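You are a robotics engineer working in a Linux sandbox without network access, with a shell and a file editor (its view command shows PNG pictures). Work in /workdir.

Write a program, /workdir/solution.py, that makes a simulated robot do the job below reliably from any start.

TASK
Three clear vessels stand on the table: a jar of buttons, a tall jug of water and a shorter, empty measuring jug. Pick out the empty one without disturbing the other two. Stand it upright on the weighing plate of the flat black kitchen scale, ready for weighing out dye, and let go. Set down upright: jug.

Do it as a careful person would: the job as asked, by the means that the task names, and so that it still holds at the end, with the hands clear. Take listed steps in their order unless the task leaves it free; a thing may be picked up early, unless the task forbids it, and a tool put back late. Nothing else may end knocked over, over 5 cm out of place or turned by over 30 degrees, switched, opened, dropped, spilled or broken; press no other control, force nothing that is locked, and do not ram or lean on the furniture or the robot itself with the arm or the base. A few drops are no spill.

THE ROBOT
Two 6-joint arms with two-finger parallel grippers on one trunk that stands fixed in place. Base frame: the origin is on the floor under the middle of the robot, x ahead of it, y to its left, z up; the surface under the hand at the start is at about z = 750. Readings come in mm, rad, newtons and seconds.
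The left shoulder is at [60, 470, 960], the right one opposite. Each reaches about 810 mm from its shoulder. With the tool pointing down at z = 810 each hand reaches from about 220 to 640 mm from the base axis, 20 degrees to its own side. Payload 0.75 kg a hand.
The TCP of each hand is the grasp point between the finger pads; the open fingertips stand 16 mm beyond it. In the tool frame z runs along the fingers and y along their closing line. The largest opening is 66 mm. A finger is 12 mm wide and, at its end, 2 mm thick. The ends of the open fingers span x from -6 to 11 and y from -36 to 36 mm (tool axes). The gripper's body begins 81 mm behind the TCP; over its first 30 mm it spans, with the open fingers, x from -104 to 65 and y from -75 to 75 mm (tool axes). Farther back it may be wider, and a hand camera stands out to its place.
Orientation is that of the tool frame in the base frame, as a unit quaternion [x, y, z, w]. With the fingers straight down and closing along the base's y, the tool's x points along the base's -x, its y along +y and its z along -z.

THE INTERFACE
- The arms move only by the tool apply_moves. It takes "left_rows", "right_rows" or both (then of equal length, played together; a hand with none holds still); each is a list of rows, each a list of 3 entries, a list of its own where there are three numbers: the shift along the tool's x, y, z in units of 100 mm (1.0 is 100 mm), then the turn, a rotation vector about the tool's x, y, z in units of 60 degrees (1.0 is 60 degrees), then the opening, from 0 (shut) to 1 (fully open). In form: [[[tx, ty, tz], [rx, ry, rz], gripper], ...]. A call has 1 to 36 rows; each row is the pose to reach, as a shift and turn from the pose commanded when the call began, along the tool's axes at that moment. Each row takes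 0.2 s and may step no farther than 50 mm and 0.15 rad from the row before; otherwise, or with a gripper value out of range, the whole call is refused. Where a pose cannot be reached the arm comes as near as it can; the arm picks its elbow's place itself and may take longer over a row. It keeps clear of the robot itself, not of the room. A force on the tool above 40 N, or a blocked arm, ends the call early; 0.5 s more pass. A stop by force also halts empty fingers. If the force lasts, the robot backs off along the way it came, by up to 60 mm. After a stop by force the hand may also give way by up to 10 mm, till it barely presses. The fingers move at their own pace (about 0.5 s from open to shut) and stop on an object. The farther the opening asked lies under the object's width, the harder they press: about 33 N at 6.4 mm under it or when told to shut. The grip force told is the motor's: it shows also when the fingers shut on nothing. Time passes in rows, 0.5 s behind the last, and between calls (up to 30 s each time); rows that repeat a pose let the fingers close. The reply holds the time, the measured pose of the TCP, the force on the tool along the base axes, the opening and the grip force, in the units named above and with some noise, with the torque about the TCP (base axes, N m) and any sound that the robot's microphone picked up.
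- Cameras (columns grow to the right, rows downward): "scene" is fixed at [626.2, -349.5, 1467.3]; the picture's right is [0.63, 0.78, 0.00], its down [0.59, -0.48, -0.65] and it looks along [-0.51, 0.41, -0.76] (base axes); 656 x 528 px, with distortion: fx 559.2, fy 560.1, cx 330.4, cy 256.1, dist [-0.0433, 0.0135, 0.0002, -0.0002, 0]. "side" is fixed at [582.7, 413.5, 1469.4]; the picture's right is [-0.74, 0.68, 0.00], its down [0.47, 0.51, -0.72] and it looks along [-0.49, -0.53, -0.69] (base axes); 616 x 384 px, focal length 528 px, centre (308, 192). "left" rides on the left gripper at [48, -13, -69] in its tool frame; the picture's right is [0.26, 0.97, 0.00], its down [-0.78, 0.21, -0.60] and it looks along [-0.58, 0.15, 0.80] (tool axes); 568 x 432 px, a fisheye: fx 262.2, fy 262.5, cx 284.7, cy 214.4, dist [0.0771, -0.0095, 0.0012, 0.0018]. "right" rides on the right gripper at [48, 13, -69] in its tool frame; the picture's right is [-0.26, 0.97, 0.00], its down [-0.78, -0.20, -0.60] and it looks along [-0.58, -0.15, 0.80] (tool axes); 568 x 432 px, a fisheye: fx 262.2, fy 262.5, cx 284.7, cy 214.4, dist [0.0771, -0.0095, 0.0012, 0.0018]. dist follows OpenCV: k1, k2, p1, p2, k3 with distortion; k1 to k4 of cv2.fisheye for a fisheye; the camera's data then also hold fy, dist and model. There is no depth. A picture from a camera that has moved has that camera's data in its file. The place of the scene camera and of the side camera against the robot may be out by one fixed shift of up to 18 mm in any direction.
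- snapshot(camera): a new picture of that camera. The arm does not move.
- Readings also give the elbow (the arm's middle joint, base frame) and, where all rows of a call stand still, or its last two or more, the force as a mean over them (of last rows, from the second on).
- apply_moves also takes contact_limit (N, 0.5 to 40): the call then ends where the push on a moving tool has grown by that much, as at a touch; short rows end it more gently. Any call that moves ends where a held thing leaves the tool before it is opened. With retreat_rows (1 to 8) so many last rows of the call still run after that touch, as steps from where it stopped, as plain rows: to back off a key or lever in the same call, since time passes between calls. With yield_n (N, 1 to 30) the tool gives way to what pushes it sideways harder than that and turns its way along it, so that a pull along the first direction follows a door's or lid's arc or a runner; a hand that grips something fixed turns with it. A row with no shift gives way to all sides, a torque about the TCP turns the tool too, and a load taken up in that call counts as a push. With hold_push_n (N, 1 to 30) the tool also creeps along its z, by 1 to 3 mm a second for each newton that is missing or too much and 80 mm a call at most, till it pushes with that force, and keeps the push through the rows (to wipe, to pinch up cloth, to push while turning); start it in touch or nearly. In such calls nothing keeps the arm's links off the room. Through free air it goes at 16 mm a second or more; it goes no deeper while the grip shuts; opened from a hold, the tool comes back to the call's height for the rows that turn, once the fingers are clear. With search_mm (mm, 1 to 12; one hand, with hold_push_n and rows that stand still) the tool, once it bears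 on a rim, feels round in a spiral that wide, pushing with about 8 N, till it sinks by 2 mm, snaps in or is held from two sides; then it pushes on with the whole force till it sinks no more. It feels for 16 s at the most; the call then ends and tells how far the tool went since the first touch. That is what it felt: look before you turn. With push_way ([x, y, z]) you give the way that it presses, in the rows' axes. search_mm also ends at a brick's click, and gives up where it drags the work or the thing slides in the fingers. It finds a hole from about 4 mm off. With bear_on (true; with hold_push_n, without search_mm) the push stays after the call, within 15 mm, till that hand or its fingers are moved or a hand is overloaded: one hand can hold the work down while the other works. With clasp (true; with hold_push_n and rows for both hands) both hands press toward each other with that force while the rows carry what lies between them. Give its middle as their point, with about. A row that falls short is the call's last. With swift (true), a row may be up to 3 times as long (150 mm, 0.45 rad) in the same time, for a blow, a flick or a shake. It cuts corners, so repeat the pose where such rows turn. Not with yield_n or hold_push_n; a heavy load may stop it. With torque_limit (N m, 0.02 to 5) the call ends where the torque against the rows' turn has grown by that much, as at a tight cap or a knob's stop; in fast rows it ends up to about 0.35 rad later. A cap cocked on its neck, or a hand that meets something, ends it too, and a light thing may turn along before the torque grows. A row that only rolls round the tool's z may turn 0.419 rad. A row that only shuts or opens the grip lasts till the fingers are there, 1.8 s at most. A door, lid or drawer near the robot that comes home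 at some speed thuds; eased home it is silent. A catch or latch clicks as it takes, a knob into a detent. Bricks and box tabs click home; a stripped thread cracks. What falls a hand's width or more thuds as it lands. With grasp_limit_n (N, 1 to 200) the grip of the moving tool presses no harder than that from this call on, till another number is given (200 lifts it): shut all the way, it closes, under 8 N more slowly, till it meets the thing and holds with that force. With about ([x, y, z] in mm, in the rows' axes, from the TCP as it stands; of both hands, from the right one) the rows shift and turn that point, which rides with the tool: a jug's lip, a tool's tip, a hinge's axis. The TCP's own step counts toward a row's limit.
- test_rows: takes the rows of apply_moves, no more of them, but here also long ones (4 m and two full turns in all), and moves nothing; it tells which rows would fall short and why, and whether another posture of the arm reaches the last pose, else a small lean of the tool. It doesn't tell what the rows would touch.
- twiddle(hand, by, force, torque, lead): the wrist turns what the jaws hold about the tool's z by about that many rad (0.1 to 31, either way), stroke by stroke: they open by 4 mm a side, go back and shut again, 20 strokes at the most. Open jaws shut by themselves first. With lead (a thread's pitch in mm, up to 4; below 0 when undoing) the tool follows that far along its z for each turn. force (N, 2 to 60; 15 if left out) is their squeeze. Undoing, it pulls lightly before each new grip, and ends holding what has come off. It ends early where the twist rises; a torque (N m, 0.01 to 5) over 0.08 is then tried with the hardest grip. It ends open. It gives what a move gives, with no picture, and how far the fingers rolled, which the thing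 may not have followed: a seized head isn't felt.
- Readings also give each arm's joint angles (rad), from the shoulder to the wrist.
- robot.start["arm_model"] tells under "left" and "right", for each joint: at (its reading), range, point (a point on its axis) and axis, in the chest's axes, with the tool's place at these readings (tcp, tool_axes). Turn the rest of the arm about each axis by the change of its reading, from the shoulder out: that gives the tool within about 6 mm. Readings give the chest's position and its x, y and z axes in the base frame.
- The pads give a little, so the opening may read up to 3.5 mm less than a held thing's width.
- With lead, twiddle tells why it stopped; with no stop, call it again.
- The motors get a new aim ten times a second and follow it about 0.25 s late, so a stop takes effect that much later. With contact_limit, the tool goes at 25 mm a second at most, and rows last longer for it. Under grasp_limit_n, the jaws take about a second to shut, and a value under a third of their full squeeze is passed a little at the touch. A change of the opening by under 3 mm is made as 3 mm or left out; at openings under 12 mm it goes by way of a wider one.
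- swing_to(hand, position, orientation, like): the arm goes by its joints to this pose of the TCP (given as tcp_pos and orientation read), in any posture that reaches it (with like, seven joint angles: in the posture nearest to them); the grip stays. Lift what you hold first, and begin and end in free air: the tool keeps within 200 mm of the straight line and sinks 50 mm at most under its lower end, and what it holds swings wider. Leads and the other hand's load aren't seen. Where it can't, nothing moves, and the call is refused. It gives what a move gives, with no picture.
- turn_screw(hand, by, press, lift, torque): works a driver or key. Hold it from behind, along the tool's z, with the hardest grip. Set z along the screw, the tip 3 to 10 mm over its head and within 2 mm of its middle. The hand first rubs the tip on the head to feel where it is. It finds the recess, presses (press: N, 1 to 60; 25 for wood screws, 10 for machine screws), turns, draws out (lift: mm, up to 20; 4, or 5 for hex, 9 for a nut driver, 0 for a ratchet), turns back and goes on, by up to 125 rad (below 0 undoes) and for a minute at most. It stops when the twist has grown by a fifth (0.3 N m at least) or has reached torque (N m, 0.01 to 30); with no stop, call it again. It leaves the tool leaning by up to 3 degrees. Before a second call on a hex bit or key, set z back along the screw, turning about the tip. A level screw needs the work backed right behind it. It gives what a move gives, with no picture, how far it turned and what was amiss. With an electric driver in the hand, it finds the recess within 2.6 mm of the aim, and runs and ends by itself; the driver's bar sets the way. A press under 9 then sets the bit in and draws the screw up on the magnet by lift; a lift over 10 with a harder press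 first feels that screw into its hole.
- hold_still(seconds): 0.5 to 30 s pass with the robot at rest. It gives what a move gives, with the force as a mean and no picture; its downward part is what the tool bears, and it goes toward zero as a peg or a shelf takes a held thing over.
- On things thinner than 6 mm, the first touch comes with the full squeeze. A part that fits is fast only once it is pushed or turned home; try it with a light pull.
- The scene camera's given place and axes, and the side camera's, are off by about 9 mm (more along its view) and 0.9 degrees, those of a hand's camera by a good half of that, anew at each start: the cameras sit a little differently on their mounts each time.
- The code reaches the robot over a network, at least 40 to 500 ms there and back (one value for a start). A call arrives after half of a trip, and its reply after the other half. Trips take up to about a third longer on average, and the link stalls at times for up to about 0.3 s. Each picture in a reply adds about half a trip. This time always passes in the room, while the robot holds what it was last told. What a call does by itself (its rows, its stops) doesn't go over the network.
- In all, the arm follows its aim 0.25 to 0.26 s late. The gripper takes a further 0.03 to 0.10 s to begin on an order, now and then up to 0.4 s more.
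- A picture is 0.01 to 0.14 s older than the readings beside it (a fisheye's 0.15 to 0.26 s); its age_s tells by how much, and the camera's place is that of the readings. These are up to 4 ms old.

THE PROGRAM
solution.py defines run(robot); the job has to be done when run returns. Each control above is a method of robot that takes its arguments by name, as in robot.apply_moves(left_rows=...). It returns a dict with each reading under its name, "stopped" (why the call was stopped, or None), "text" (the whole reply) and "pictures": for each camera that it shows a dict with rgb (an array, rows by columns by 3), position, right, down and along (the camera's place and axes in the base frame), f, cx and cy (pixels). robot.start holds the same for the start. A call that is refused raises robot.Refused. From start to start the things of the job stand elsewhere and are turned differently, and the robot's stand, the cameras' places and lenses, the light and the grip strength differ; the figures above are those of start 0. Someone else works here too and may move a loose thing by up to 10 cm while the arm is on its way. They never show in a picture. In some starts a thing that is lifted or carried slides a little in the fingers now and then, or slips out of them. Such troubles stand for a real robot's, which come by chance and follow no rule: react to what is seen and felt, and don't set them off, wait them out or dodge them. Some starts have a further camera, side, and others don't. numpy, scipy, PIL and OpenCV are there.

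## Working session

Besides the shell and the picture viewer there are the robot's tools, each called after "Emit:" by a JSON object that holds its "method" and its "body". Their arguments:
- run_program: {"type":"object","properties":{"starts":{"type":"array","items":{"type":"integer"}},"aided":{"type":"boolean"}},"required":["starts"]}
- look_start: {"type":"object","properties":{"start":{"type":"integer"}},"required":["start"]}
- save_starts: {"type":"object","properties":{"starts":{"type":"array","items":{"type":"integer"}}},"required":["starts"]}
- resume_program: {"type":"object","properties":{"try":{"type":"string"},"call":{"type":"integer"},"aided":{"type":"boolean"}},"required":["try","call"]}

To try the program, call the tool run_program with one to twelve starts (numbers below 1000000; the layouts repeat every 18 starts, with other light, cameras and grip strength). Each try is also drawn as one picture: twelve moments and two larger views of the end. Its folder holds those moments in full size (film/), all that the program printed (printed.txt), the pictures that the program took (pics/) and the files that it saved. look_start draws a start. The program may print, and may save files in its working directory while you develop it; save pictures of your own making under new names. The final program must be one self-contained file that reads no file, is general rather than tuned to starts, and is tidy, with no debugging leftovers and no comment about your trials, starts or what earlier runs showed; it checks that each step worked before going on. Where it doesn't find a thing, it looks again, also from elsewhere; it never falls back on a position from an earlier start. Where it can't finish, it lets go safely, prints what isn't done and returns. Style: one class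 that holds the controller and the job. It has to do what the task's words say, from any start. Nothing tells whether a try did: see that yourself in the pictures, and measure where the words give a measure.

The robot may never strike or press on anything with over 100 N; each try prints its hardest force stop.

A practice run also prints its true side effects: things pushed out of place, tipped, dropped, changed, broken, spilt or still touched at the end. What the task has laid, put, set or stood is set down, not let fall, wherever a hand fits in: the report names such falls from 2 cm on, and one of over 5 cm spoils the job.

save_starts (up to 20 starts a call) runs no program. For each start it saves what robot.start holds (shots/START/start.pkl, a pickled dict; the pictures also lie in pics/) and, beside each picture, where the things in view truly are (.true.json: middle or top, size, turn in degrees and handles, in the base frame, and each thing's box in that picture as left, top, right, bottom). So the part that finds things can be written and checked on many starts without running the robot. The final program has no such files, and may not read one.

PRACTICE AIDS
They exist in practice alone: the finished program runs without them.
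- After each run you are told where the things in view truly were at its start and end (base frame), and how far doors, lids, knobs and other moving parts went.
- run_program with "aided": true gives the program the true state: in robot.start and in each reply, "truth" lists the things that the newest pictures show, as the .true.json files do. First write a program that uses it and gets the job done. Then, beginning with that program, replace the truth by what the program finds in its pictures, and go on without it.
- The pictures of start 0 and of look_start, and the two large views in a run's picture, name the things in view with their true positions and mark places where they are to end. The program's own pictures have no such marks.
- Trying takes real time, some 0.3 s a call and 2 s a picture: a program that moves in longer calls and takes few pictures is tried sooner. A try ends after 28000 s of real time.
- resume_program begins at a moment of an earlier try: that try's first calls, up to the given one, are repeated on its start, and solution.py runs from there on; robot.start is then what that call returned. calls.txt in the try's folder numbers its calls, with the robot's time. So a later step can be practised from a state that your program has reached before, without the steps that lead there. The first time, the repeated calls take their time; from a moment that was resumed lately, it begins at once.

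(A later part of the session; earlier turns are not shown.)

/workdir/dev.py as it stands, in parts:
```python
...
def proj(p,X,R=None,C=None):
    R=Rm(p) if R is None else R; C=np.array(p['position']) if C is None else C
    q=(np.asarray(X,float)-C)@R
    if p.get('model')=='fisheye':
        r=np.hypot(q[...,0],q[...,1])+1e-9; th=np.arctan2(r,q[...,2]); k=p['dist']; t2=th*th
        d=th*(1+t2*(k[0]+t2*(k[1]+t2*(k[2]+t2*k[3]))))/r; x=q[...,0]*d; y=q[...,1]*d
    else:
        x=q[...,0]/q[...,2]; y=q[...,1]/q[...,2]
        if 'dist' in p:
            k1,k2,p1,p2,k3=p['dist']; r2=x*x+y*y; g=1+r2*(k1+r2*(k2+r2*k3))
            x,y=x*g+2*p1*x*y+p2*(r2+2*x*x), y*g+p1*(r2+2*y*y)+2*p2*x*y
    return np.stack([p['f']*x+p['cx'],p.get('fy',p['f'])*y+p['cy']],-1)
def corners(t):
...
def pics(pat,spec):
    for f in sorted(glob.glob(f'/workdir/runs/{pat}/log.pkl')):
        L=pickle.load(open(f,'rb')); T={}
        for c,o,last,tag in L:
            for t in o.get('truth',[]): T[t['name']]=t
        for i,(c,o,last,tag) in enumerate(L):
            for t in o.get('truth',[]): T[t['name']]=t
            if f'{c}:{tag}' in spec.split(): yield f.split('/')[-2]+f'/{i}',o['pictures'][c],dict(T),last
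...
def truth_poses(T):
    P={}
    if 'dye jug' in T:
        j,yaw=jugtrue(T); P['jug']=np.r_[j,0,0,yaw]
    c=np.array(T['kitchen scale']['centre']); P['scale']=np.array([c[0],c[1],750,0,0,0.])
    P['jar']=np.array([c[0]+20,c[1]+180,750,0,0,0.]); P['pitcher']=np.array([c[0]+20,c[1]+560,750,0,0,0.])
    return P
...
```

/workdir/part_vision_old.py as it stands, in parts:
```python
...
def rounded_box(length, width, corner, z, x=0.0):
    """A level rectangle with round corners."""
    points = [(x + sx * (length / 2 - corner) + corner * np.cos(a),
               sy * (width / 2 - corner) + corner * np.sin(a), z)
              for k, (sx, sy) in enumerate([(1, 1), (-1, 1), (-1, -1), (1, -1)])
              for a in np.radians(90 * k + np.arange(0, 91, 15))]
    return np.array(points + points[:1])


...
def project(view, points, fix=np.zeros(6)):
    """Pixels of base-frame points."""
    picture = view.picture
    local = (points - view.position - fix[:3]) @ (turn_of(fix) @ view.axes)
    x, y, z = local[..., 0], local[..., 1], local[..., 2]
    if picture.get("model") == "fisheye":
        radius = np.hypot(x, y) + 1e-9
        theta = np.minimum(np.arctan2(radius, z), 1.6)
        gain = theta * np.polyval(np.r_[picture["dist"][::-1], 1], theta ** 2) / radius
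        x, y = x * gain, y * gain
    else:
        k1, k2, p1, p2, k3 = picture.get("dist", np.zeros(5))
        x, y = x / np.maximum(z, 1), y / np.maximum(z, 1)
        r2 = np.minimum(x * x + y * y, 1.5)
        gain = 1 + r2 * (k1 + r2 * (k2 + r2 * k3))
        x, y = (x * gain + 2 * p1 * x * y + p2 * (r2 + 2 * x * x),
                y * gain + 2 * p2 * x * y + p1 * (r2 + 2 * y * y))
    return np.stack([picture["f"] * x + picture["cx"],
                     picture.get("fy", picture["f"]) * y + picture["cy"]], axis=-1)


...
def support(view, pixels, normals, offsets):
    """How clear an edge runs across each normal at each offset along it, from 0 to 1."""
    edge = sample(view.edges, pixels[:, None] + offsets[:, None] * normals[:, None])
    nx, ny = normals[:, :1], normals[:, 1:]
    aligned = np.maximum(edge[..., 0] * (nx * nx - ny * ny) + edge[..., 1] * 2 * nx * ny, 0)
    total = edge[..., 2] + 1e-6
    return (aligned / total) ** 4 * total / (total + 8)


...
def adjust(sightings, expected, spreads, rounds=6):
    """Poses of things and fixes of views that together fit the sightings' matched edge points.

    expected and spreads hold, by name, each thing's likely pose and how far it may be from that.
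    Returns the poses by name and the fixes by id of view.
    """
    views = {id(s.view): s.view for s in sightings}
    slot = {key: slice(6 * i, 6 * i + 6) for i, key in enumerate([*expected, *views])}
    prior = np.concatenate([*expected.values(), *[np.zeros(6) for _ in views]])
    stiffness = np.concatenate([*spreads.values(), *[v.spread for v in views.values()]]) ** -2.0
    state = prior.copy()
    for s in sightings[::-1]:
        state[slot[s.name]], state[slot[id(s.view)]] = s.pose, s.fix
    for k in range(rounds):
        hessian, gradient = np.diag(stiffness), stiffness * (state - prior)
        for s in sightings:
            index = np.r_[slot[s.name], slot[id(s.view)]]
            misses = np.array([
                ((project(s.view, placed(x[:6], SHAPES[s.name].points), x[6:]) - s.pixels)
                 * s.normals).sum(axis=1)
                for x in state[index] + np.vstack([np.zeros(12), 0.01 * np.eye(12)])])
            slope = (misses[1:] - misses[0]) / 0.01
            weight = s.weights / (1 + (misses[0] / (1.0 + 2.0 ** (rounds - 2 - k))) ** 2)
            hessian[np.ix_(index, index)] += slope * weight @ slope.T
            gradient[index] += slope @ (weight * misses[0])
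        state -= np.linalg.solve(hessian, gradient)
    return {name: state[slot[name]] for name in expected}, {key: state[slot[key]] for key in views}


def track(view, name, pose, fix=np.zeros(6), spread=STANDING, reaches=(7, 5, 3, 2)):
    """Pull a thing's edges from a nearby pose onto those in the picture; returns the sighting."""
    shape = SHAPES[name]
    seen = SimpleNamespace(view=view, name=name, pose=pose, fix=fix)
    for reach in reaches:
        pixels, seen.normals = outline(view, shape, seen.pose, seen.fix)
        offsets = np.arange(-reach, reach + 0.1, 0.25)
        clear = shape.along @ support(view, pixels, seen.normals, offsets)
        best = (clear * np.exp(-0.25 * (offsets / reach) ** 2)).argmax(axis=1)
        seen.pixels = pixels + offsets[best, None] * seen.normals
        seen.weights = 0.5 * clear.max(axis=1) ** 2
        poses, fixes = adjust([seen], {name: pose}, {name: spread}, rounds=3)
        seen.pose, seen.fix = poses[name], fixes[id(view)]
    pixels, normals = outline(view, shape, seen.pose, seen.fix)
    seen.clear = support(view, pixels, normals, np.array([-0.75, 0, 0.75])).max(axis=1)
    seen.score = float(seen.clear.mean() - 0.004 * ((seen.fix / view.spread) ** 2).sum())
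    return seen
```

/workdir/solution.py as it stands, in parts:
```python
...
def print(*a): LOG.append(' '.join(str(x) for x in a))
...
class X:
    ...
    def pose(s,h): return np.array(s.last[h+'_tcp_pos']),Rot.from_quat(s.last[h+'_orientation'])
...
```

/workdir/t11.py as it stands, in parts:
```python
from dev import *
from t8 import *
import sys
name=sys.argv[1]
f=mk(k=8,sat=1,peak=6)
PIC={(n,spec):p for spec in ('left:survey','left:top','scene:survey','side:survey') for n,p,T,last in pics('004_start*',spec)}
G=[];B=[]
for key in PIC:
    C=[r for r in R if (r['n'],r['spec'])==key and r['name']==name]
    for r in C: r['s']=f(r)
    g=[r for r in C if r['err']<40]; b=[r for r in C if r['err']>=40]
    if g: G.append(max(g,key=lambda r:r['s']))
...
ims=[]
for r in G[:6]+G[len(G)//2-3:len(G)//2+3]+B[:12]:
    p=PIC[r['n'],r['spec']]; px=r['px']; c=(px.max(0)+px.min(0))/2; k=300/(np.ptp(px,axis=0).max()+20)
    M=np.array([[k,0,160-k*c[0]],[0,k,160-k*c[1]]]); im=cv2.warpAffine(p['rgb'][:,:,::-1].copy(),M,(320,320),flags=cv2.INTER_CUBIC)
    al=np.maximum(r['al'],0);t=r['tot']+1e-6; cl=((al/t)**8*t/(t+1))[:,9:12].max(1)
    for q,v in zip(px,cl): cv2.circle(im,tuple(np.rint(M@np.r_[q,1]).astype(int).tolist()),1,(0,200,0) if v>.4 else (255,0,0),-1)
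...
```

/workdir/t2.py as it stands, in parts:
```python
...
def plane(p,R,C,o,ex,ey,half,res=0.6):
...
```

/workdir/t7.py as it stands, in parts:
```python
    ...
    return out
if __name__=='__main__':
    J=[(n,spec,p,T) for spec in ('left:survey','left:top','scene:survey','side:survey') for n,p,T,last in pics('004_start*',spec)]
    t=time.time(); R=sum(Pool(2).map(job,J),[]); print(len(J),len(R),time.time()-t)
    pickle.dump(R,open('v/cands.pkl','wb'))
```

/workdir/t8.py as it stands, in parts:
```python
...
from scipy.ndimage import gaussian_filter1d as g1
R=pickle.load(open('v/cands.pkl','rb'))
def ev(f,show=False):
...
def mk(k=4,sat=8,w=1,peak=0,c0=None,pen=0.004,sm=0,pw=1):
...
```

View /workdir/v/a.png

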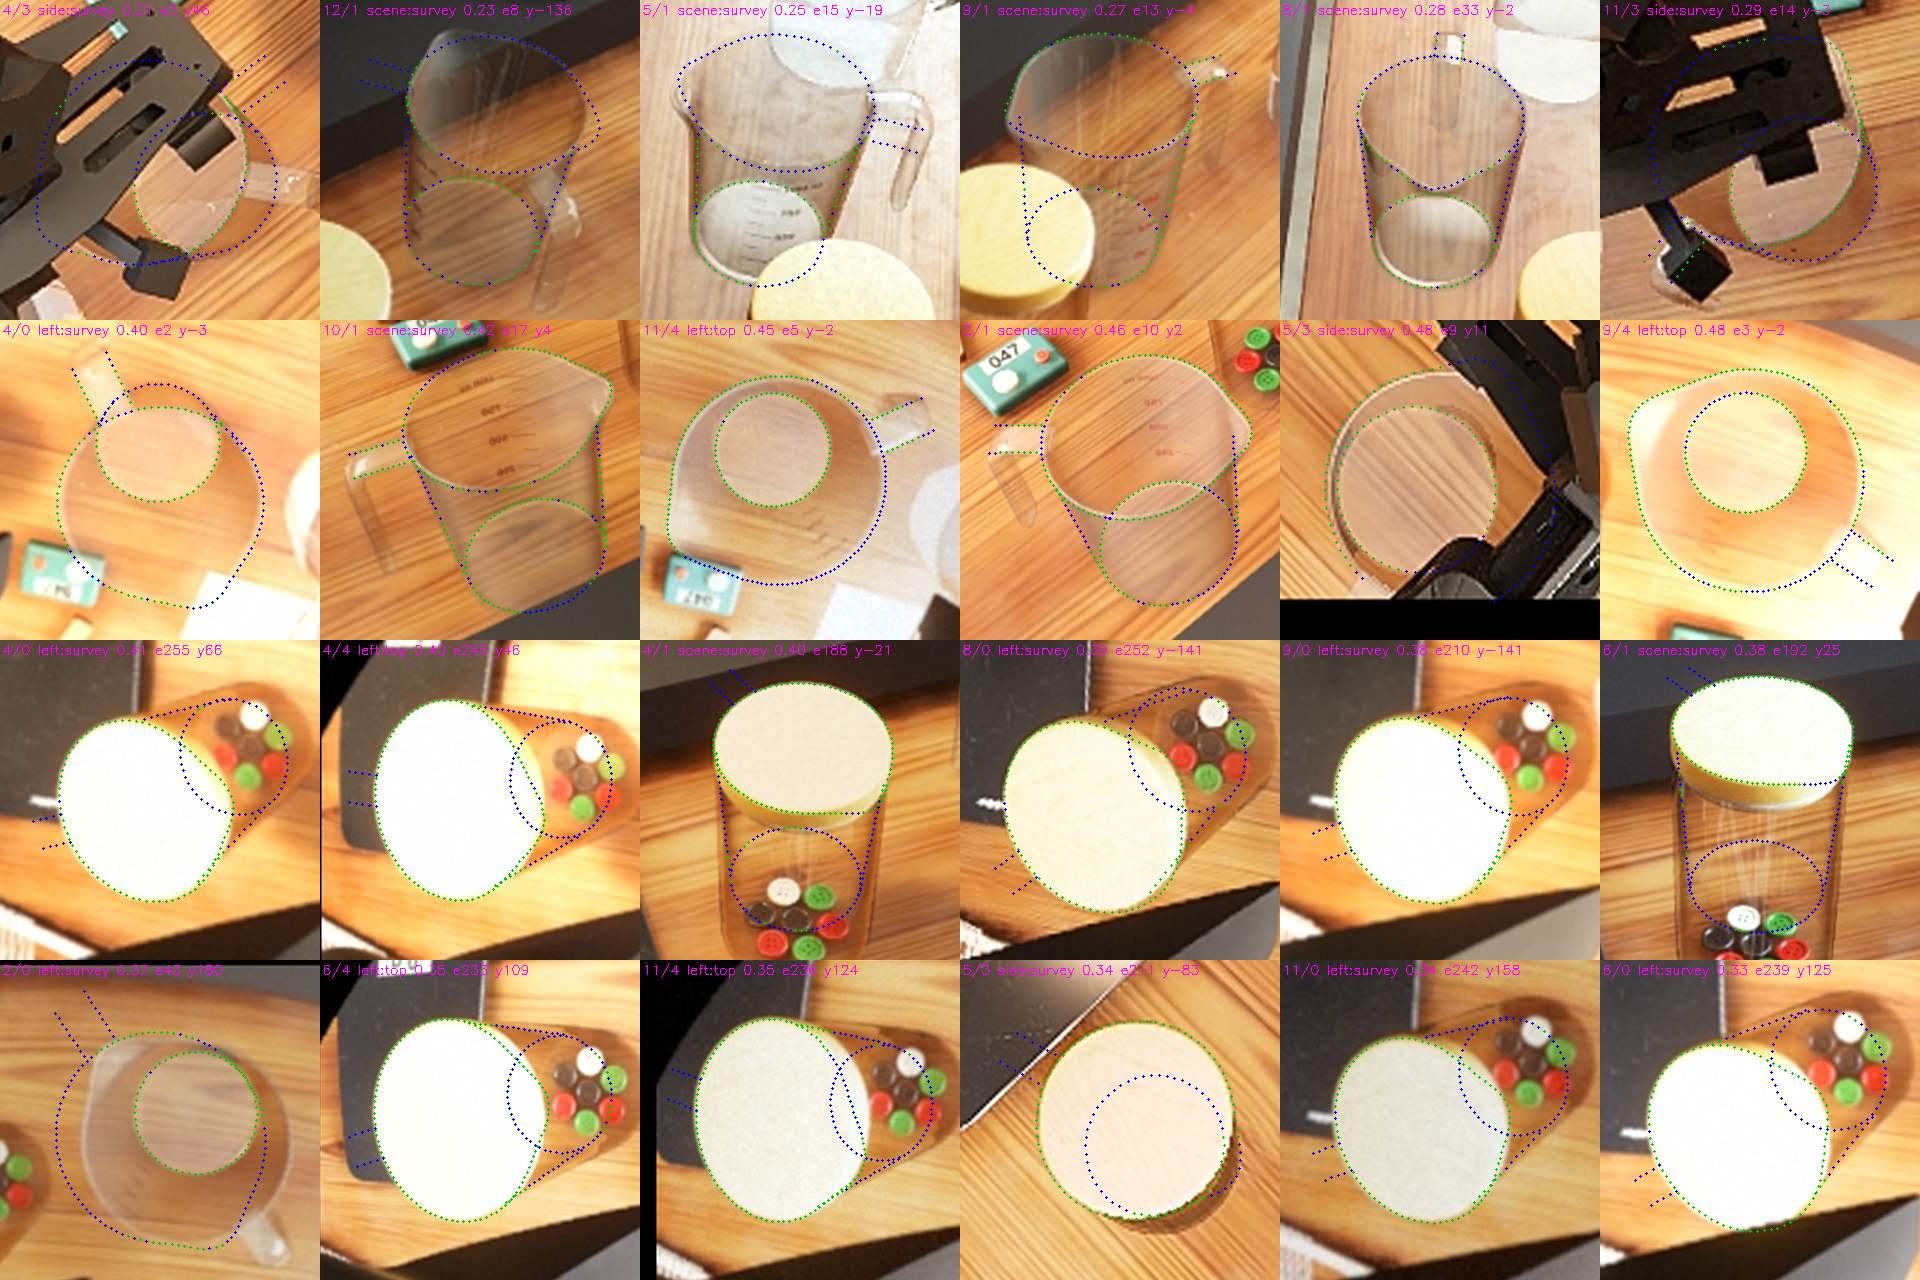

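```bash
cd /workdir && cat > part_vision.py <<'EOF'
from types import SimpleNamespace

import cv2
import numpy as np
from scipy import fft
from scipy.ndimage import gaussian_filter1d
from scipy.spatial.transform import Rotation, Slerp

TABLE_Z = 750.0
UP = np.array([0.0, 0.0, 1.0])


def bearing(degrees):
    angle = np.radians(degrees)
    return np.stack([np.cos(angle), np.sin(angle), np.zeros_like(angle)], axis=-1)


def azimuth(vector):
    return np.degrees(np.arctan2(vector[1], vector[0]))


def wrap(degrees):
    return (degrees + 180) % 360 - 180


def apart(a, b):
    return float(np.hypot(a[0] - b[0], a[1] - b[1]))


# -------------------------------------------------------------------------------------------------
# Things (mm).  A pose is [x, y, z, tip about x, tip about y, yaw]: the middle of a thing's foot
# and three angles in degrees.  Handles lie along a thing's +x, spouts and the display at its -x.
# Edges run anticlockwise round what they enclose.
# -------------------------------------------------------------------------------------------------
JUG_HEIGHT, JUG_RADIUS = 145.0, 59.7
JAR_HEIGHT, JAR_RADIUS = 180.0, 50.0
PITCHER_HEIGHT, PITCHER_RADIUS = 210.0, 60.0
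SCALE_HEIGHT, PLATE_OFFSET = 18.0, 18.0


def turn_of(pose):
    tip = cv2.Rodrigues(np.radians([pose[3], pose[4], 0.0]))[0]
    return tip @ cv2.Rodrigues(np.radians([0.0, 0.0, pose[5]]))[0]


def placed(pose, points):
    return points @ turn_of(pose).T + pose[:3]


def ring(radius, z, spout=0.0, arc=(0, 360)):
    """A level circle or arc, drawn out to a spout at -x."""
    angle = np.arange(arc[0], arc[1] + 1, 3)
    return bearing(angle) * (radius + spout * np.exp(-((angle[:, None] - 180) / 18) ** 2)) + z * UP


def rounded_box(length, width, corner, z, x=0.0):
    """A level rectangle with round corners."""
    half = np.array([length / 2 - corner, width / 2 - corner, 0])
    arcs = [ring(corner, z, arc=(a, a + 90)) + half * np.sign(bearing(a + 45))
            for a in range(0, 360, 90)]
    return np.vstack([*arcs, arcs[0][:1]]) + [x, 0, 0]


def shape(top, lower, wall=None, yaw_step=360, look="pale", faint=1.0, signed=True):
    """What a thing shows: level edges at its top and lower down, and the sides of its wall.

    wall holds a (radius, z) near its foot and near its top.  look names the edge field that the
    thing stands out in; an edge of strength faint counts half, and unless signed it counts
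    whichever side of it is the brighter.
    """
    return SimpleNamespace(levels=(top, lower), wall=wall, yaws=np.arange(0, 360, yaw_step),
                           look=look, faint=faint, order=1 if signed else 2)


JUG_HANDLE = np.array([(61, -10, 140), (94, -10, 140)])
SHAPES = {
    "jug": shape([ring(JUG_RADIUS, JUG_HEIGHT, 11), JUG_HANDLE, JUG_HANDLE[::-1] * [1, -1, 1]],
                 [ring(48.4, 3)], [(49.5, 5), (58, 135)], yaw_step=15),
    "jar": shape([ring(48.5, JAR_HEIGHT - 1)], [], [(49.5, 15), (49.5, 145)], faint=4, signed=False),
    "pitcher": shape([ring(50.5, PITCHER_HEIGHT, 11)], [ring(54, 80)], [(59, 30), (51, 190)],
                     yaw_step=20, signed=False),
    "scale": shape([rounded_box(220, 170, 16, SCALE_HEIGHT)],
                   [rounded_box(26, 60, 1, SCALE_HEIGHT, -87)[::-1]], yaw_step=6, look="dark"),
}

# How far poses and cameras may be from what is expected of them (mm and degrees).
STANDING = np.array([200, 200, 0.5, 0.1, 0.1, 60])
HELD = np.array([200, 200, 8, 4, 4, 60])
HAND_CAMERA = np.array([6, 6, 6, 2.5, 2.5, 3.0])
FIXED_CAMERA = np.array([14, 14, 16, 0.8, 0.8, 0.6])


# -------------------------------------------------------------------------------------------------
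# Pictures.  A view's fix is the shift and turn, laid out like a pose, that takes the camera from
# where it is said to be to where it truly is.
# -------------------------------------------------------------------------------------------------
def blur(image, sigma):
    return cv2.GaussianBlur(image, (0, 0), sigma)


SIG=[2.5,0.9]
def edge_fields(rgb):
    """Gradients of how pale and how dark a picture is, in units of what is usual nearby.

    Paleness is measured against the colour changes all around.  That mutes wood grain and
    leaves the faint grey edges of clear things standing out.
    """
    smooth = blur(rgb.astype(np.float32), SIG[1])
    slope = np.stack([cv2.Sobel(smooth, -1, k, 1 - k, scale=1 / 8) for k in (1, 0)], axis=2)
    outer = np.einsum("...ki,...kj", slope, slope)
    height, width = rgb.shape[:2]
    small = (width // 4, height // 4)
    weight = 1 / (1 + np.einsum("...ii", outer) / 25)
    for _ in range(2):
        sums = np.dstack([outer.reshape(height, width, 9) * weight[..., None], weight])
        sums = blur(cv2.resize(sums, small, interpolation=cv2.INTER_AREA), SIG[0])
        usual = (sums[..., :9] / sums[..., 9:]).reshape(*sums.shape[:2], 3, 3) + 0.05 * np.eye(3)
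        metric = np.linalg.inv(usual).reshape(*sums.shape[:2], 9).astype(np.float32)
        metric = cv2.resize(metric, (width, height)).reshape(outer.shape)
        weight = 1 / (1 + (metric * outer).sum(axis=(2, 3)) / 3)
    tint = np.array([0.3, 0.6, 1.0], np.float32)
    mix = metric @ tint
    pale = np.einsum("...ki,...i", slope, mix) / np.sqrt(mix @ tint)[..., None]
    dark = -slope.mean(axis=3) / (0.04 * smooth.mean(axis=2) + 1)[..., None]
    return {"pale": blur(pale, 0.5), "dark": dark}


def make_view(picture, on_hand):
    u, _, vt = np.linalg.svd(np.array([picture[k] for k in ("right", "down", "along")], float).T)
    return SimpleNamespace(picture=picture, axes=u @ vt, position=np.array(picture["position"]),
                           edges=edge_fields(picture["rgb"]), on_hand=on_hand,
                           spread=HAND_CAMERA if on_hand else FIXED_CAMERA)


def project(view, points, fix=np.zeros(6)):
    """Pixels of base-frame points."""
    picture = view.picture
    local = (points - view.position - fix[:3]) @ (turn_of(fix) @ view.axes)
    x, y, z = local[..., 0], local[..., 1], local[..., 2]
    if picture.get("model") == "fisheye":
        radius = np.hypot(x, y) + 1e-9
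        theta = np.minimum(np.arctan2(radius, z), 1.6)
        gain = theta * np.polyval(np.r_[picture["dist"][::-1], 1], theta ** 2) / radius
        x, y = x * gain, y * gain
    else:
        k1, k2, p1, p2, k3 = picture.get("dist", np.zeros(5))
        x, y = x / np.maximum(z, 1), y / np.maximum(z, 1)
        r2 = np.minimum(x * x + y * y, 1.5)
        gain = 1 + r2 * (k1 + r2 * (k2 + r2 * k3))
        x, y = (x * gain + 2 * p1 * x * y + p2 * (r2 + 2 * x * x),
                y * gain + 2 * p2 * x * y + p1 * (r2 + 2 * y * y))
    return np.stack([picture["f"] * x + picture["cx"],
                     picture.get("fy", picture["f"]) * y + picture["cy"]], axis=-1)


def sample(image, pixels):
    pixels = np.clip(pixels, -10, 5000).astype(np.float32)
    return cv2.remap(image, pixels[..., 0], pixels[..., 1], cv2.INTER_LINEAR)


def evenly(line, measure, spacing):
    """Points and unit tangents along a line, evenly spaced along measure, an image of it."""
    run = np.r_[0, np.cumsum(np.linalg.norm(np.diff(measure, axis=0), axis=1))]
    knots = np.linspace(0, run[-1], int(np.clip(run[-1] / spacing, 1, 400)) + 1)
    even = np.column_stack([np.interp(knots, run, line[:, i]) for i in range(3)])
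    step = np.diff(even, axis=0)
    return even[:-1] + step / 2, step / (np.linalg.norm(step, axis=1, keepdims=True) + 1e-9)


def search(view, name, low, high, count, z=TABLE_Z, cell=2.0):
    """The most likely poses of an upright thing with x and y between low and high.

    Each level of its edges is correlated with the picture as laid out on that level's plane.
    """
    form = SHAPES[name]
    margin = int(np.linalg.norm(np.vstack(form.levels[0])[:, :2], axis=1).max() / cell) + 2
    xs, ys = (np.arange(a - margin * cell, b + margin * cell, cell) for a, b in zip(low, high))
    padded = [fft.next_fast_len(len(xs)), fft.next_fast_len(len(ys))]
    grid = np.dstack([*np.meshgrid(xs, ys, indexing="ij"), np.zeros((len(xs), len(ys)))])
    slack = np.ones((2 * int((9 if view.on_hand else 4) / cell) + 1,) * 2, np.uint8)
    scores = np.zeros((len(form.yaws), *padded), np.float32)
    for lines in filter(None, form.levels):
        points, tangents = (np.vstack(p) for p in zip(*[evenly(e, e, cell) for e in lines]))
        pixels = project(view, grid + UP * (z + points[:, 2].mean()))
        slope = sample(view.edges[form.look], pixels)
        size = np.linalg.norm(slope, axis=2)
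        inward = sum(unit * (np.gradient(pixels, axis=axis) * slope).sum(axis=2)
                     for axis, unit in ((0, 1), (1, 1j)))
        field = size / (size + 2 * form.faint) * np.exp(1j * form.order * np.angle(inward))
        field = fft.fft2(field.astype(np.complex64), padded)
        is_round = np.ptp(np.hypot(points[:, 0], points[:, 1])) < 1
        level = []
        for turn in np.exp(1j * np.radians([0] if is_round else form.yaws)):
            spot = np.round((points[:, 0] + 1j * points[:, 1]) * turn / cell)
            kernel = np.zeros(padded, np.complex64)
            np.add.at(kernel, (spot.real.astype(int), spot.imag.astype(int)),
                      ((1j * tangents[:, 0] - tangents[:, 1]) * turn) ** form.order)
            level.append(fft.ifft2(field * fft.fft2(kernel).conj()).real / len(points))
        scores += level if lines is form.levels[0] else [0.6 * cv2.dilate(s, slack) for s in level]
    scores = scores[:, margin:len(xs) - margin, margin:len(ys) - margin]
    poses, near = [], int(20 / cell)
    for _ in range(count):
        k, i, j = np.unravel_index(scores.argmax(), scores.shape)
        poses.append(np.array([xs[i + margin], ys[j + margin], z, 0, 0, form.yaws[k]]))
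        block = scores[:, max(i - near, 0):i + near, max(j - near, 0):j + near]
        block[np.abs(wrap(form.yaws - form.yaws[k])) < 50] = -1
        block *= 0.85
    return poses


def edge_points(view, name, pose, fix):
    """Points, tangents and part numbers, in a thing's own axes, of its edges within a picture."""
    form = SHAPES[name]
    lines = [(part, line) for part, level in enumerate(form.levels) for line in level]
    if form.wall:
        eye = (view.position + fix[:3] - pose[:3]) @ turn_of(pose)
        (r0, z0), (r1, z1) = form.wall
        cosine = (r0 + (r1 - r0) * (eye[2] - z0) / (z1 - z0)) / np.hypot(*eye[:2])
        for side in (-1, 1) if cosine < 0.8 else ():
            out = bearing(azimuth(eye) + side * np.degrees(np.arccos(cosine)))
            lines.append((2, np.linspace(r0 * out + z0 * UP, r1 * out + z1 * UP, 12)[::side]))
    spaced = [evenly(line, project(view, placed(pose, line), fix), 3.0) for _, line in lines]
    parts = np.repeat([part for part, _ in lines], [len(points) for points, _ in spaced])
    return np.vstack([s[0] for s in spaced]), np.vstack([s[1] for s in spaced]), parts


def outline(seen):
    """Pixels and inward unit normals of a sighting's edge points."""
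    pixels, ahead = (project(seen.view, placed(seen.pose, points), seen.fix)
                     for points in (seen.points, seen.points + 0.5 * seen.tangents))
    step = ahead - pixels
    return pixels, step[:, ::-1] * [1, -1] / (np.linalg.norm(step, axis=1, keepdims=True) + 1e-9)


def support(seen, pixels, normals, offsets):
    """How clear an edge runs across each normal at each offset along it, from 0 to 1."""
    form = SHAPES[seen.name]
    slope = sample(seen.view.edges[form.look], pixels[:, None] + offsets[:, None] * normals[:, None])
    size = np.linalg.norm(slope, axis=2) + 1e-6
    aligned = ((slope * normals[:, None]).sum(axis=2) / size) ** form.order
    return np.maximum(aligned, 0) ** (8 // form.order) * size / (size + form.faint), size


def adjust(sightings, expected, spreads, rounds=6):
    """Poses of things and fixes of views that together fit the sightings' matched edge points.

    expected and spreads hold, by name, each thing's likely pose and how far it may be from that.
    Returns the poses by name and the fixes by id of view.
    """
    views = {id(s.view): s.view for s in sightings}
    slot = {key: slice(6 * i, 6 * i + 6) for i, key in enumerate([*expected, *views])}
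    prior = np.concatenate([*expected.values(), *[np.zeros(6) for _ in views]])
    stiffness = np.concatenate([*spreads.values(), *[v.spread for v in views.values()]]) ** -2.0
    state = prior.copy()
    for s in sightings[::-1]:
        state[slot[s.name]], state[slot[id(s.view)]] = s.pose, s.fix
    for k in range(rounds):
        hessian, gradient = np.diag(stiffness), stiffness * (state - prior)
        for s in sightings:
            index = np.r_[slot[s.name], slot[id(s.view)]]
            misses = np.array([
                ((project(s.view, placed(x[:6], s.points), x[6:]) - s.pixels) * s.normals).sum(axis=1)
                for x in state[index] + np.vstack([np.zeros(12), 0.01 * np.eye(12)])])
            slope = (misses[1:] - misses[0]) / 0.01
            weight = s.weights / (1 + (misses[0] / (1.0 + 2.0 ** (rounds - 2 - k))) ** 2)
            hessian[np.ix_(index, index)] += slope * weight @ slope.T
            gradient[index] += slope @ (weight * misses[0])
        state -= np.linalg.solve(hessian, gradient)
    return {name: state[slot[name]] for name in expected}, {key: state[slot[key]] for key in views}


def track(view, name, pose, fix=np.zeros(6), spread=STANDING, reaches=(8, 5, 3, 2)):
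    """Pull a thing's edges from a nearby pose onto those in the picture; returns the sighting."""
    seen = SimpleNamespace(view=view, name=name, pose=pose, fix=fix)
    for reach in reaches:
        seen.points, seen.tangents, parts = edge_points(view, name, seen.pose, seen.fix)
        pixels, seen.normals = outline(seen)
        offsets = np.arange(-reach, reach + 0.1, 0.25)
        clear, size = support(seen, pixels, seen.normals, offsets)
        clear = gaussian_filter1d(clear * np.minimum(size, 30) ** 0.3, 1.5, axis=0)
        best = (clear * np.exp(-0.25 * (offsets / reach) ** 2)).argmax(axis=1)
        seen.pixels = pixels + offsets[best, None] * seen.normals
        seen.weights = 0.5 * np.minimum(clear.max(axis=1), 1) ** 2
        poses, fixes = adjust([seen], {name: pose}, {name: spread}, rounds=3)
        seen.pose, seen.fix = poses[name], fixes[id(view)]
    clear, size = support(seen, *outline(seen), np.array([-3, -0.75, 0, 0.75, 3]))
    peak = size[:, 1:4].max(axis=1) / (size[:, 1:4].max(axis=1) + size[:, [0, 4]].max(axis=1))
    seen.clear = clear[:, 1:4].max(axis=1) * np.clip(4 * peak - 1.4, 0, 1)
    share = np.bincount(parts) / len(parts)
    means = np.bincount(parts, seen.clear) / np.maximum(np.bincount(parts), 1)
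    seen.means=means
    seen.score = float(np.prod((means + 0.02) ** share) - 0.004 * ((seen.fix / view.spread) ** 2).sum())
    return seen
EOF
cat > t12.py <<'EOF'
from dev import *
import part_vision as V,time,sys
from multiprocessing import Pool
cv2.setNumThreads(1)
def job(a):
    n,spec,p,T=a
    v=V.make_view(p,p.get('model')=='fisheye'); P=truth_poses(T); out=[]
    for name in V.SHAPES:
        for c in V.search(v,name,(150,-400),(600,650),8 if name=='jug' else 4):
            s=V.track(v,name,c); near=min(P,key=lambda k:V.apart(P[k],s.pose))
            out.append(dict(n=n,spec=spec,name=name,pose=s.pose,s=s.score,means=s.means,clear=s.clear,px=V.outline(s)[0],err=V.apart(s.pose,P[name]),dyaw=V.wrap(s.pose[5]-P[name][5]),on=near if V.apart(P[near],s.pose)<90 else ''))
    return out
def report(R):
    for name in V.SHAPES:
      for specs in (('left:survey','left:top'),('scene:survey','side:survey')):
        G=[];B=[];O=[];Y=0;E=[]
        for key in sorted({(r['n'],r['spec']) for r in R if r['spec'] in specs}):
            C=[r for r in R if (r['n'],r['spec'])==key and r['name']==name]
            g=[r for r in C if r['err']<40]
            B.append(max([r['s'] for r in C if r['err']>=40 and not r['on']],default=0)); O.append(max([r['s'] for r in C if r['err']>=40 and r['on'] and r['on']!=name],default=0))
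            if g: g=max(g,key=lambda r:r['s']); G.append(g['s']); Y+=abs(g['dyaw'])<20; E.append(g['err'])
            else: G.append(0)
        f=lambda a,q:' '.join(f'{x:.2f}' for x in np.percentile(a,q))
        print(f'{name:8s}{specs[0][:5]:6s} true',f(G,[0,10,25,50,100]),'| false',f(B,[50,90,100]),'| other',f(O,[50,90,100]),f'| yaw {Y}/{len(E)} err',f(E,[50,100]))
if __name__=='__main__':
    if len(sys.argv)>1: V.SIG[:]=[float(x) for x in sys.argv[1:3]]
    J=[(n,spec,p,T) for spec in ('left:survey','left:top','scene:survey','side:survey') for n,p,T,last in pics('004_start*',spec)]
    t=time.time(); R=sum(Pool(2).map(job,J),[]); print(len(J),len(R),time.time()-t)
    pickle.dump(R,open('v/cands.pkl','wb')); report(R)
EOF
export OMP_NUM_THREADS=1; python3 t12.py; python3 t12.py 6 1.2
```

```text
40 800 36.19037890434265
jug     left:  true 0.32 0.34 0.41 0.47 0.56 | false 0.16 0.19 0.22 | other 0.20 0.26 0.29 | yaw 17/20 err 4.34 33.02
jug     scene  true 0.00 0.00 0.09 0.29 0.42 | false 0.16 0.20 0.32 | other 0.18 0.25 0.38 | yaw 11/15 err 11.98 31.37
jar     left:  true 0.00 0.00 0.07 0.20 0.45 | false 0.13 0.17 0.22 | other 0.23 0.31 0.37 | yaw 13/15 err 17.28 37.45
jar     scene  true 0.15 0.27 0.35 0.40 0.71 | false 0.14 0.20 0.21 | other 0.15 0.21 0.33 | yaw 12/20 err 11.95 26.30
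pitcher left:  true 0.00 0.00 0.00 0.00 0.43 | false 0.19 0.27 0.30 | other 0.30 0.44 0.47 | yaw 2/6 err 13.07 21.51
pitcher scene  true 0.00 0.00 0.00 0.00 0.43 | false 0.00 0.00 0.00 | other 0.33 0.39 0.45 | yaw 3/5 err 23.98 31.08
scale   left:  true 0.00 0.31 0.44 0.55 0.64 | false 0.13 0.21 0.24 | other 0.00 0.00 0.00 | yaw 19/19 err 21.17 38.31
scale   scene  true 0.47 0.54 0.57 0.60 0.81 | false 0.11 0.26 0.32 | other 0.00 0.00 0.00 | yaw 19/20 err 17.38 35.08
40 800 34.057525396347046
jug     left:  true 0.35 0.36 0.47 0.51 0.59 | false 0.17 0.21 0.23 | other 0.21 0.29 0.32 | yaw 18/20 err 4.51 32.14
jug     scene  true 0.00 0.00 0.00 0.26 0.45 | false 0.18 0.22 0.31 | other 0.17 0.22 0.40 | yaw 9/13 err 13.69 39.09
jar     left:  true 0.00 0.00 0.08 0.24 0.54 | false 0.17 0.25 0.27 | other 0.26 0.35 0.37 | yaw 14/16 err 18.82 36.38
jar     scene  true 0.13 0.25 0.38 0.45 0.76 | false 0.17 0.22 0.24 | other 0.12 0.22 0.35 | yaw 8/20 err 12.24 28.25
pitcher left:  true 0.00 0.00 0.00 0.27 0.47 | false 0.17 0.31 0.35 | other 0.33 0.45 0.55 | yaw 5/11 err 19.99 33.54
pitcher scene  true 0.00 0.00 0.00 0.00 0.46 | false 0.00 0.00 0.00 | other 0.33 0.38 0.47 | yaw 2/5 err 23.80 35.70
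scale   left:  true 0.00 0.23 0.42 0.53 0.61 | false 0.13 0.20 0.25 | other 0.00 0.00 0.00 | yaw 18/18 err 22.77 39.27
scale   scene  true 0.00 0.48 0.52 0.56 0.78 | false 0.04 0.24 0.29 | other 0.00 0.00 0.00 | yaw 18/19 err 16.68 35.02
```

```bash
cd /workdir && python3 - <<'EOF'
s=open('part_vision.py').read()
s=s.replace('''shape([ring(48.5, JAR_HEIGHT - 1)], [], [(49.5, 15), (49.5, 145)], faint=4, signed=False),''','''shape([ring(48.5, JAR_HEIGHT - 1)], [], faint=4),''')
s=s.replace("def search(view, name, low, high, count, z=TABLE_Z, cell=2.0):","def search(view, name, low, high, count, taken=(), z=TABLE_Z, cell=2.0):")
s=s.replace('''    scores = scores[:, margin''','''    for pose in taken:
        scores[:, :len(xs), :len(ys)][:, np.linalg.norm(grid[..., :2] - pose[:2], axis=2) < 90] = -1
    scores = scores[:, margin''')
s=s.replace("(9 if view.on_hand else 4)","(12 if view.on_hand else 4)").replace("SIG=[2.5,0.9]","SIG=[5,1.1]")
open('part_vision.py','w').write(s)
t=open('t12.py').read()
t=t.replace("8 if name=='jug' else 4)","8 if name=='jug' else 4,[P[k] for k in dict(jug=['jar'],pitcher=['jar','jug','scale']).get(name,[])])")
open('t12.py','w').write(t)
t=open('t11.py').read()
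t=t.replace("from t8 import *","R=pickle.load(open('v/cands.pkl','rb'))").replace("f=mk(k=8,sat=1,peak=6)\n","").replace("    for r in C: r['s']=f(r)\n","").replace("al=np.maximum(r['al'],0);t=r['tot']+1e-6; cl=((al/t)**8*t/(t+1))[:,9:12].max(1)","cl=r['clear']")
t=t.replace("for key in PIC:","for key in [k for k in PIC if k[1].startswith(sys.argv[2])]:").replace("G[:6]+G[len(G)//2-3:len(G)//2+3]+B[:12]","G[:6]+G[len(G)//2-1:len(G)//2+2]+B[:3]")
open('t11.py','w').write(t)
EOF
export OMP_NUM_THREADS=1; python3 t12.py; python3 t11.py pitcher left; cp v/a.png v/b.png; python3 t11.py jug left; python3 -c "
import cv2,numpy as np
cv2.imwrite('v/a.png',np.vstack([cv2.imread('v/b.png'),cv2.imread('v/a.png')]))"
```

```text
40 800 36.21824622154236
jug     left:  true 0.25 0.35 0.42 0.51 0.59 | false 0.18 0.20 0.23 | other 0.18 0.22 0.24 | yaw 18/20 err 4.70 32.26
jug     scene  true 0.00 0.00 0.09 0.31 0.45 | false 0.17 0.20 0.20 | other 0.15 0.18 0.22 | yaw 12/15 err 13.51 33.08
jar     left:  true 0.00 0.00 0.06 0.24 0.66 | false 0.17 0.24 0.26 | other 0.00 0.16 0.21 | yaw 17/17 err 16.13 39.92
jar     scene  true 0.04 0.36 0.49 0.56 0.77 | false 0.17 0.25 0.33 | other 0.13 0.30 0.32 | yaw 10/20 err 12.31 30.11
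pitcher left:  true 0.00 0.00 0.00 0.32 0.47 | false 0.24 0.30 0.35 | other 0.00 0.19 0.22 | yaw 8/13 err 19.13 37.38
pitcher scene  true 0.00 0.00 0.00 0.00 0.45 | false 0.20 0.26 0.28 | other 0.19 0.29 0.38 | yaw 2/8 err 27.31 35.09
scale   left:  true 0.00 0.00 0.43 0.54 0.62 | false 0.13 0.19 0.21 | other 0.00 0.00 0.00 | yaw 17/17 err 21.65 39.09
scale   scene  true 0.45 0.52 0.55 0.57 0.79 | false 0.10 0.24 0.28 | other 0.00 0.00 0.00 | yaw 19/20 err 16.48 34.68
```

View /workdir/v/a.png

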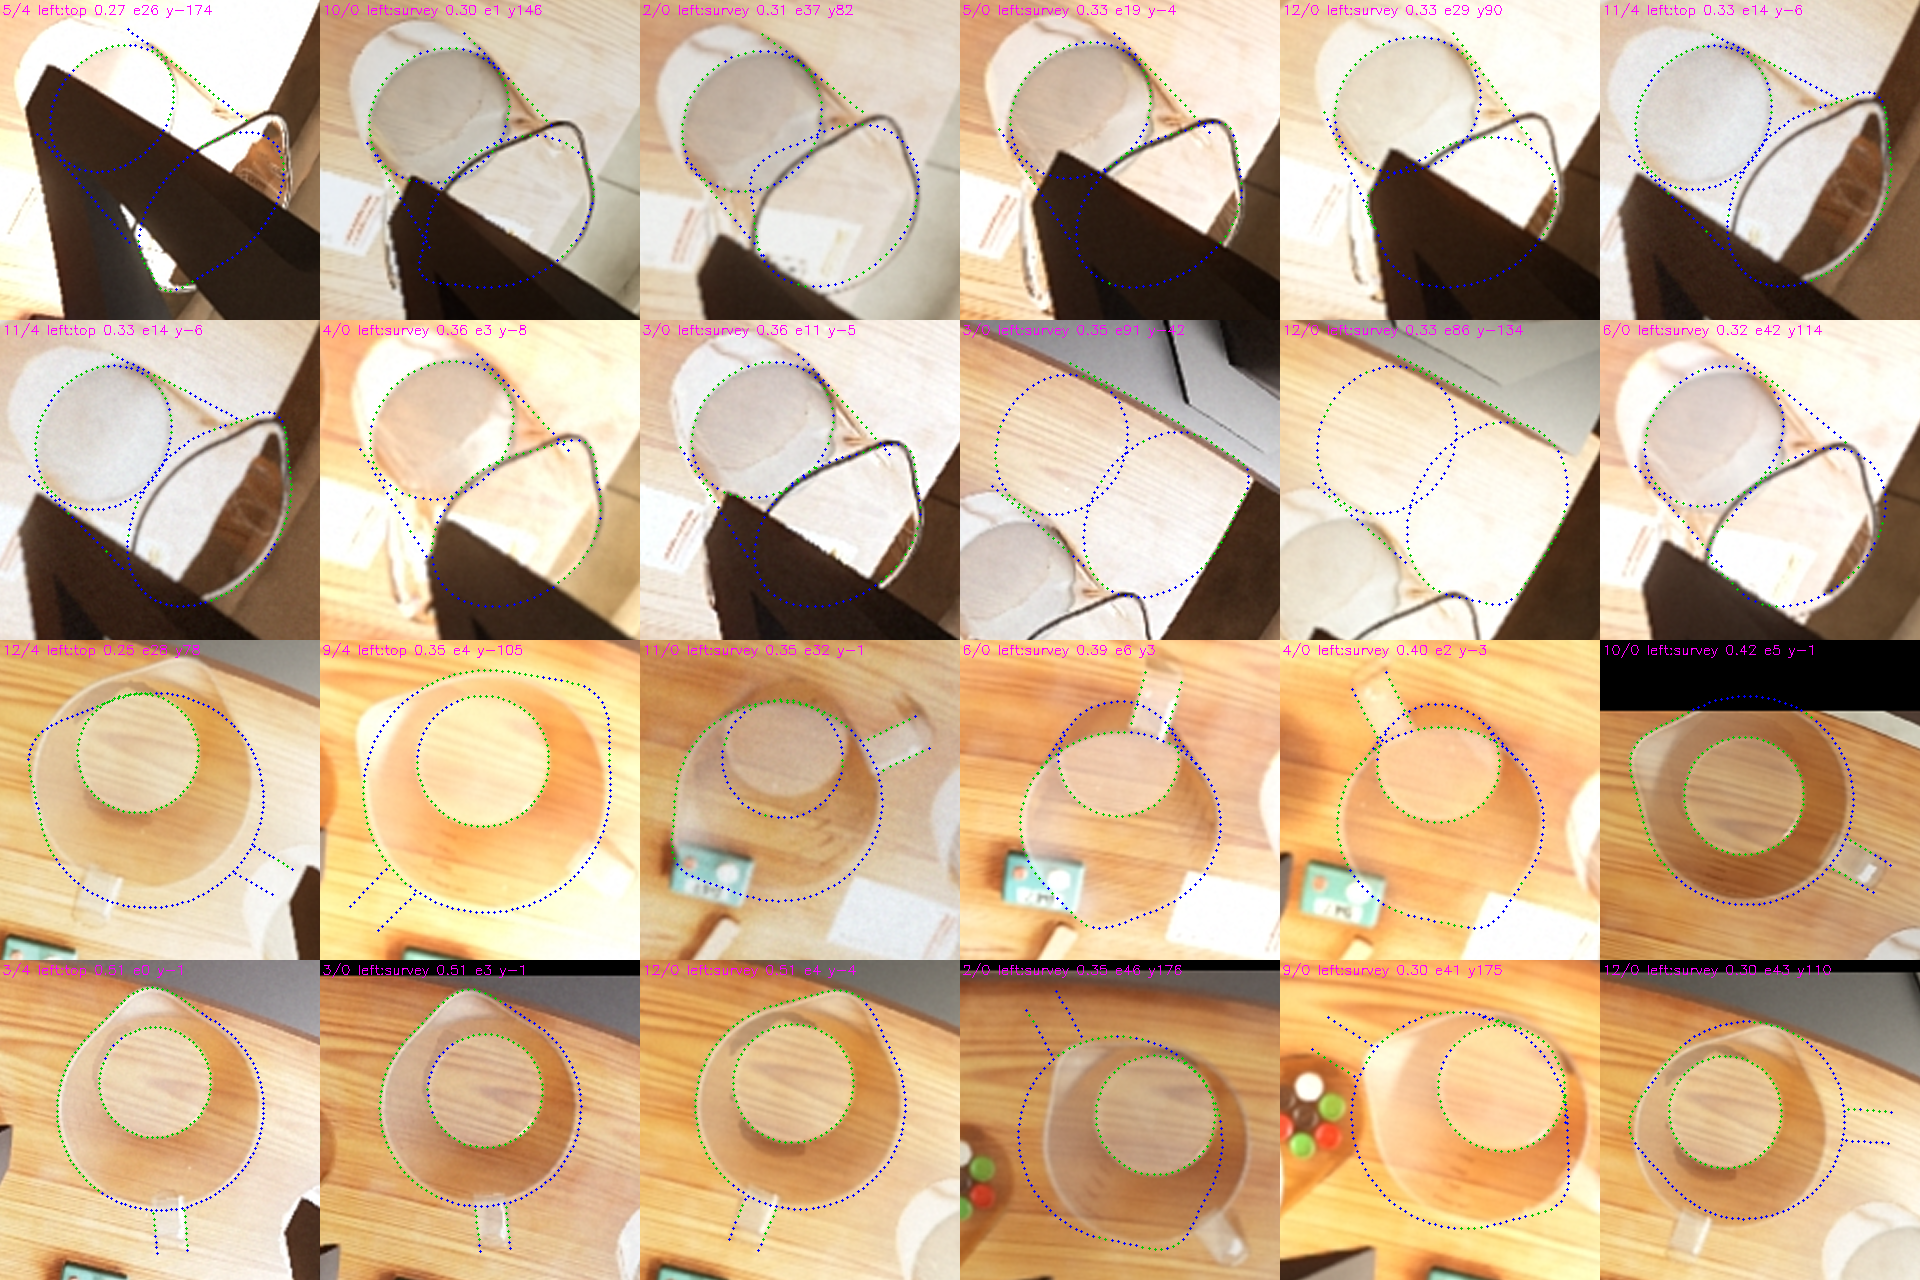

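```bash
cd /workdir && cat > t13.py <<'EOF'
from dev import *
import part_vision as V,time,sys,re
from multiprocessing import Pool
cv2.setNumThreads(1)
src=open('part_vision.py').read()
def variant(t):
    if t[0]=='log':
        def f(rgb):
            g=np.log(V.blur(rgb.astype(np.float32),t[3])+10)@np.array(t[1],np.float32)
            return {'pale':np.dstack([cv2.Sobel(g,-1,k,1-k,scale=t[2]/8) for k in(1,0)])}
        return f
    ns={}; exec(src.replace('[0.3, 0.6, 1.0]',str(list(t[1]))).replace('SIG=[5,1.1]',f'SIG=[{t[2]},{t[3]}]'),ns); return ns['edge_fields']
def job(a):
    t,(n,spec,p,T)=a
    V.edge_fields=variant(t)
    v=V.make_view(p,p.get('model')=='fisheye'); P=truth_poses(T); out=[]
    for c in V.search(v,'jug',(150,-50),(550,500),6,[P['jar']]):
        s=V.track(v,'jug',c); out.append((s.score,V.apart(s.pose,P['jug']),abs(V.wrap(s.pose[5]-P['jug'][5]))))
    return spec,max([s for s,e,y in out if e<40 and y<20],default=0),max([s for s,e,y in out if e<40 and y>=20],default=0),max([s for s,e,y in out if e>70],default=0)
if __name__=='__main__':
    J=[(n,spec,p,T) for spec in ('left:survey','left:top','scene:survey') for n,p,T,last in pics('004_start*',spec)]
    for t in eval(sys.argv[1]):
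        R=Pool(2).map(job,[(t,j) for j in J]); o=f'{str(t):42s}'
        for k in('left','scene'):
            A=np.array([r[1:] for r in R if r[0].startswith(k)])
            o+=f' | {k} true '+' '.join(f'{x:.2f}' for x in np.percentile(A[:,0],[0,10,50]))+f' wins {(A[:,0]>A[:,1:].max(1)).sum()} wrongyaw {np.median(A[:,1]):.2f} false {A[:,2].max():.2f}'
        print(o,flush=True)
EOF
OMP_NUM_THREADS=1 python3 t13.py "[('w',(.3,.6,1),5,1.1),('w',(0,.3,1),5,1.1),('w',(-.5,.1,1),5,1.1),('w',(-1,0,1),5,1.1),('w',(-.5,.1,1),12,1.1),('log',(-1,0,1),150,1.1),('log',(-.5,-.5,1),150,1.1),('log',(-1.3,0,1),150,1.1),('log',(-.8,0,1),150,1.1),('log',(0,-1,1),200,1.1)]"
```

```text
('w', (0.3, 0.6, 1), 5, 1.1)               | left true 0.00 0.32 0.51 wins 18 wrongyaw 0.36 false 0.24 | scene true 0.00 0.00 0.35 wins 7 wrongyaw 0.32 false 0.21
('w', (0, 0.3, 1), 5, 1.1)                 | left true 0.00 0.36 0.51 wins 19 wrongyaw 0.40 false 0.32 | scene true 0.00 0.00 0.31 wins 7 wrongyaw 0.29 false 0.21
('w', (-0.5, 0.1, 1), 5, 1.1)              | left true 0.00 0.33 0.44 wins 19 wrongyaw 0.38 false 0.28 | scene true 0.00 0.23 0.37 wins 9 wrongyaw 0.33 false 0.20
('w', (-1, 0, 1), 5, 1.1)                  | left true 0.00 0.00 0.38 wins 16 wrongyaw 0.32 false 0.26 | scene true 0.00 0.00 0.30 wins 8 wrongyaw 0.24 false 0.20
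('w', (-0.5, 0.1, 1), 12, 1.1)             | left true 0.00 0.36 0.47 wins 19 wrongyaw 0.37 false 0.30 | scene true 0.00 0.00 0.33 wins 7 wrongyaw 0.35 false 0.19
('log', (-1, 0, 1), 150, 1.1)              | left true 0.00 0.40 0.54 wins 18 wrongyaw 0.43 false 0.37 | scene true 0.00 0.00 0.20 wins 5 wrongyaw 0.37 false 0.25
('log', (-0.5, -0.5, 1), 150, 1.1)         | left true 0.00 0.39 0.53 wins 19 wrongyaw 0.42 false 0.27 | scene true 0.00 0.00 0.39 wins 7 wrongyaw 0.36 false 0.26
('log', (-1.3, 0, 1), 150, 1.1)            | left true 0.00 0.33 0.52 wins 17 wrongyaw 0.42 false 0.36 | scene true 0.00 0.00 0.12 wins 5 wrongyaw 0.30 false 0.23
('log', (-0.8, 0, 1), 150, 1.1)            | left true 0.00 0.40 0.55 wins 18 wrongyaw 0.43 false 0.37 | scene true 0.00 0.00 0.21 wins 5 wrongyaw 0.40 false 0.25
('log', (0, -1, 1), 200, 1.1)              | left true 0.00 0.41 0.53 wins 19 wrongyaw 0.43 false 0.29 | scene true 0.00 0.00 0.38 wins 7 wrongyaw 0.33 false 0.26
```

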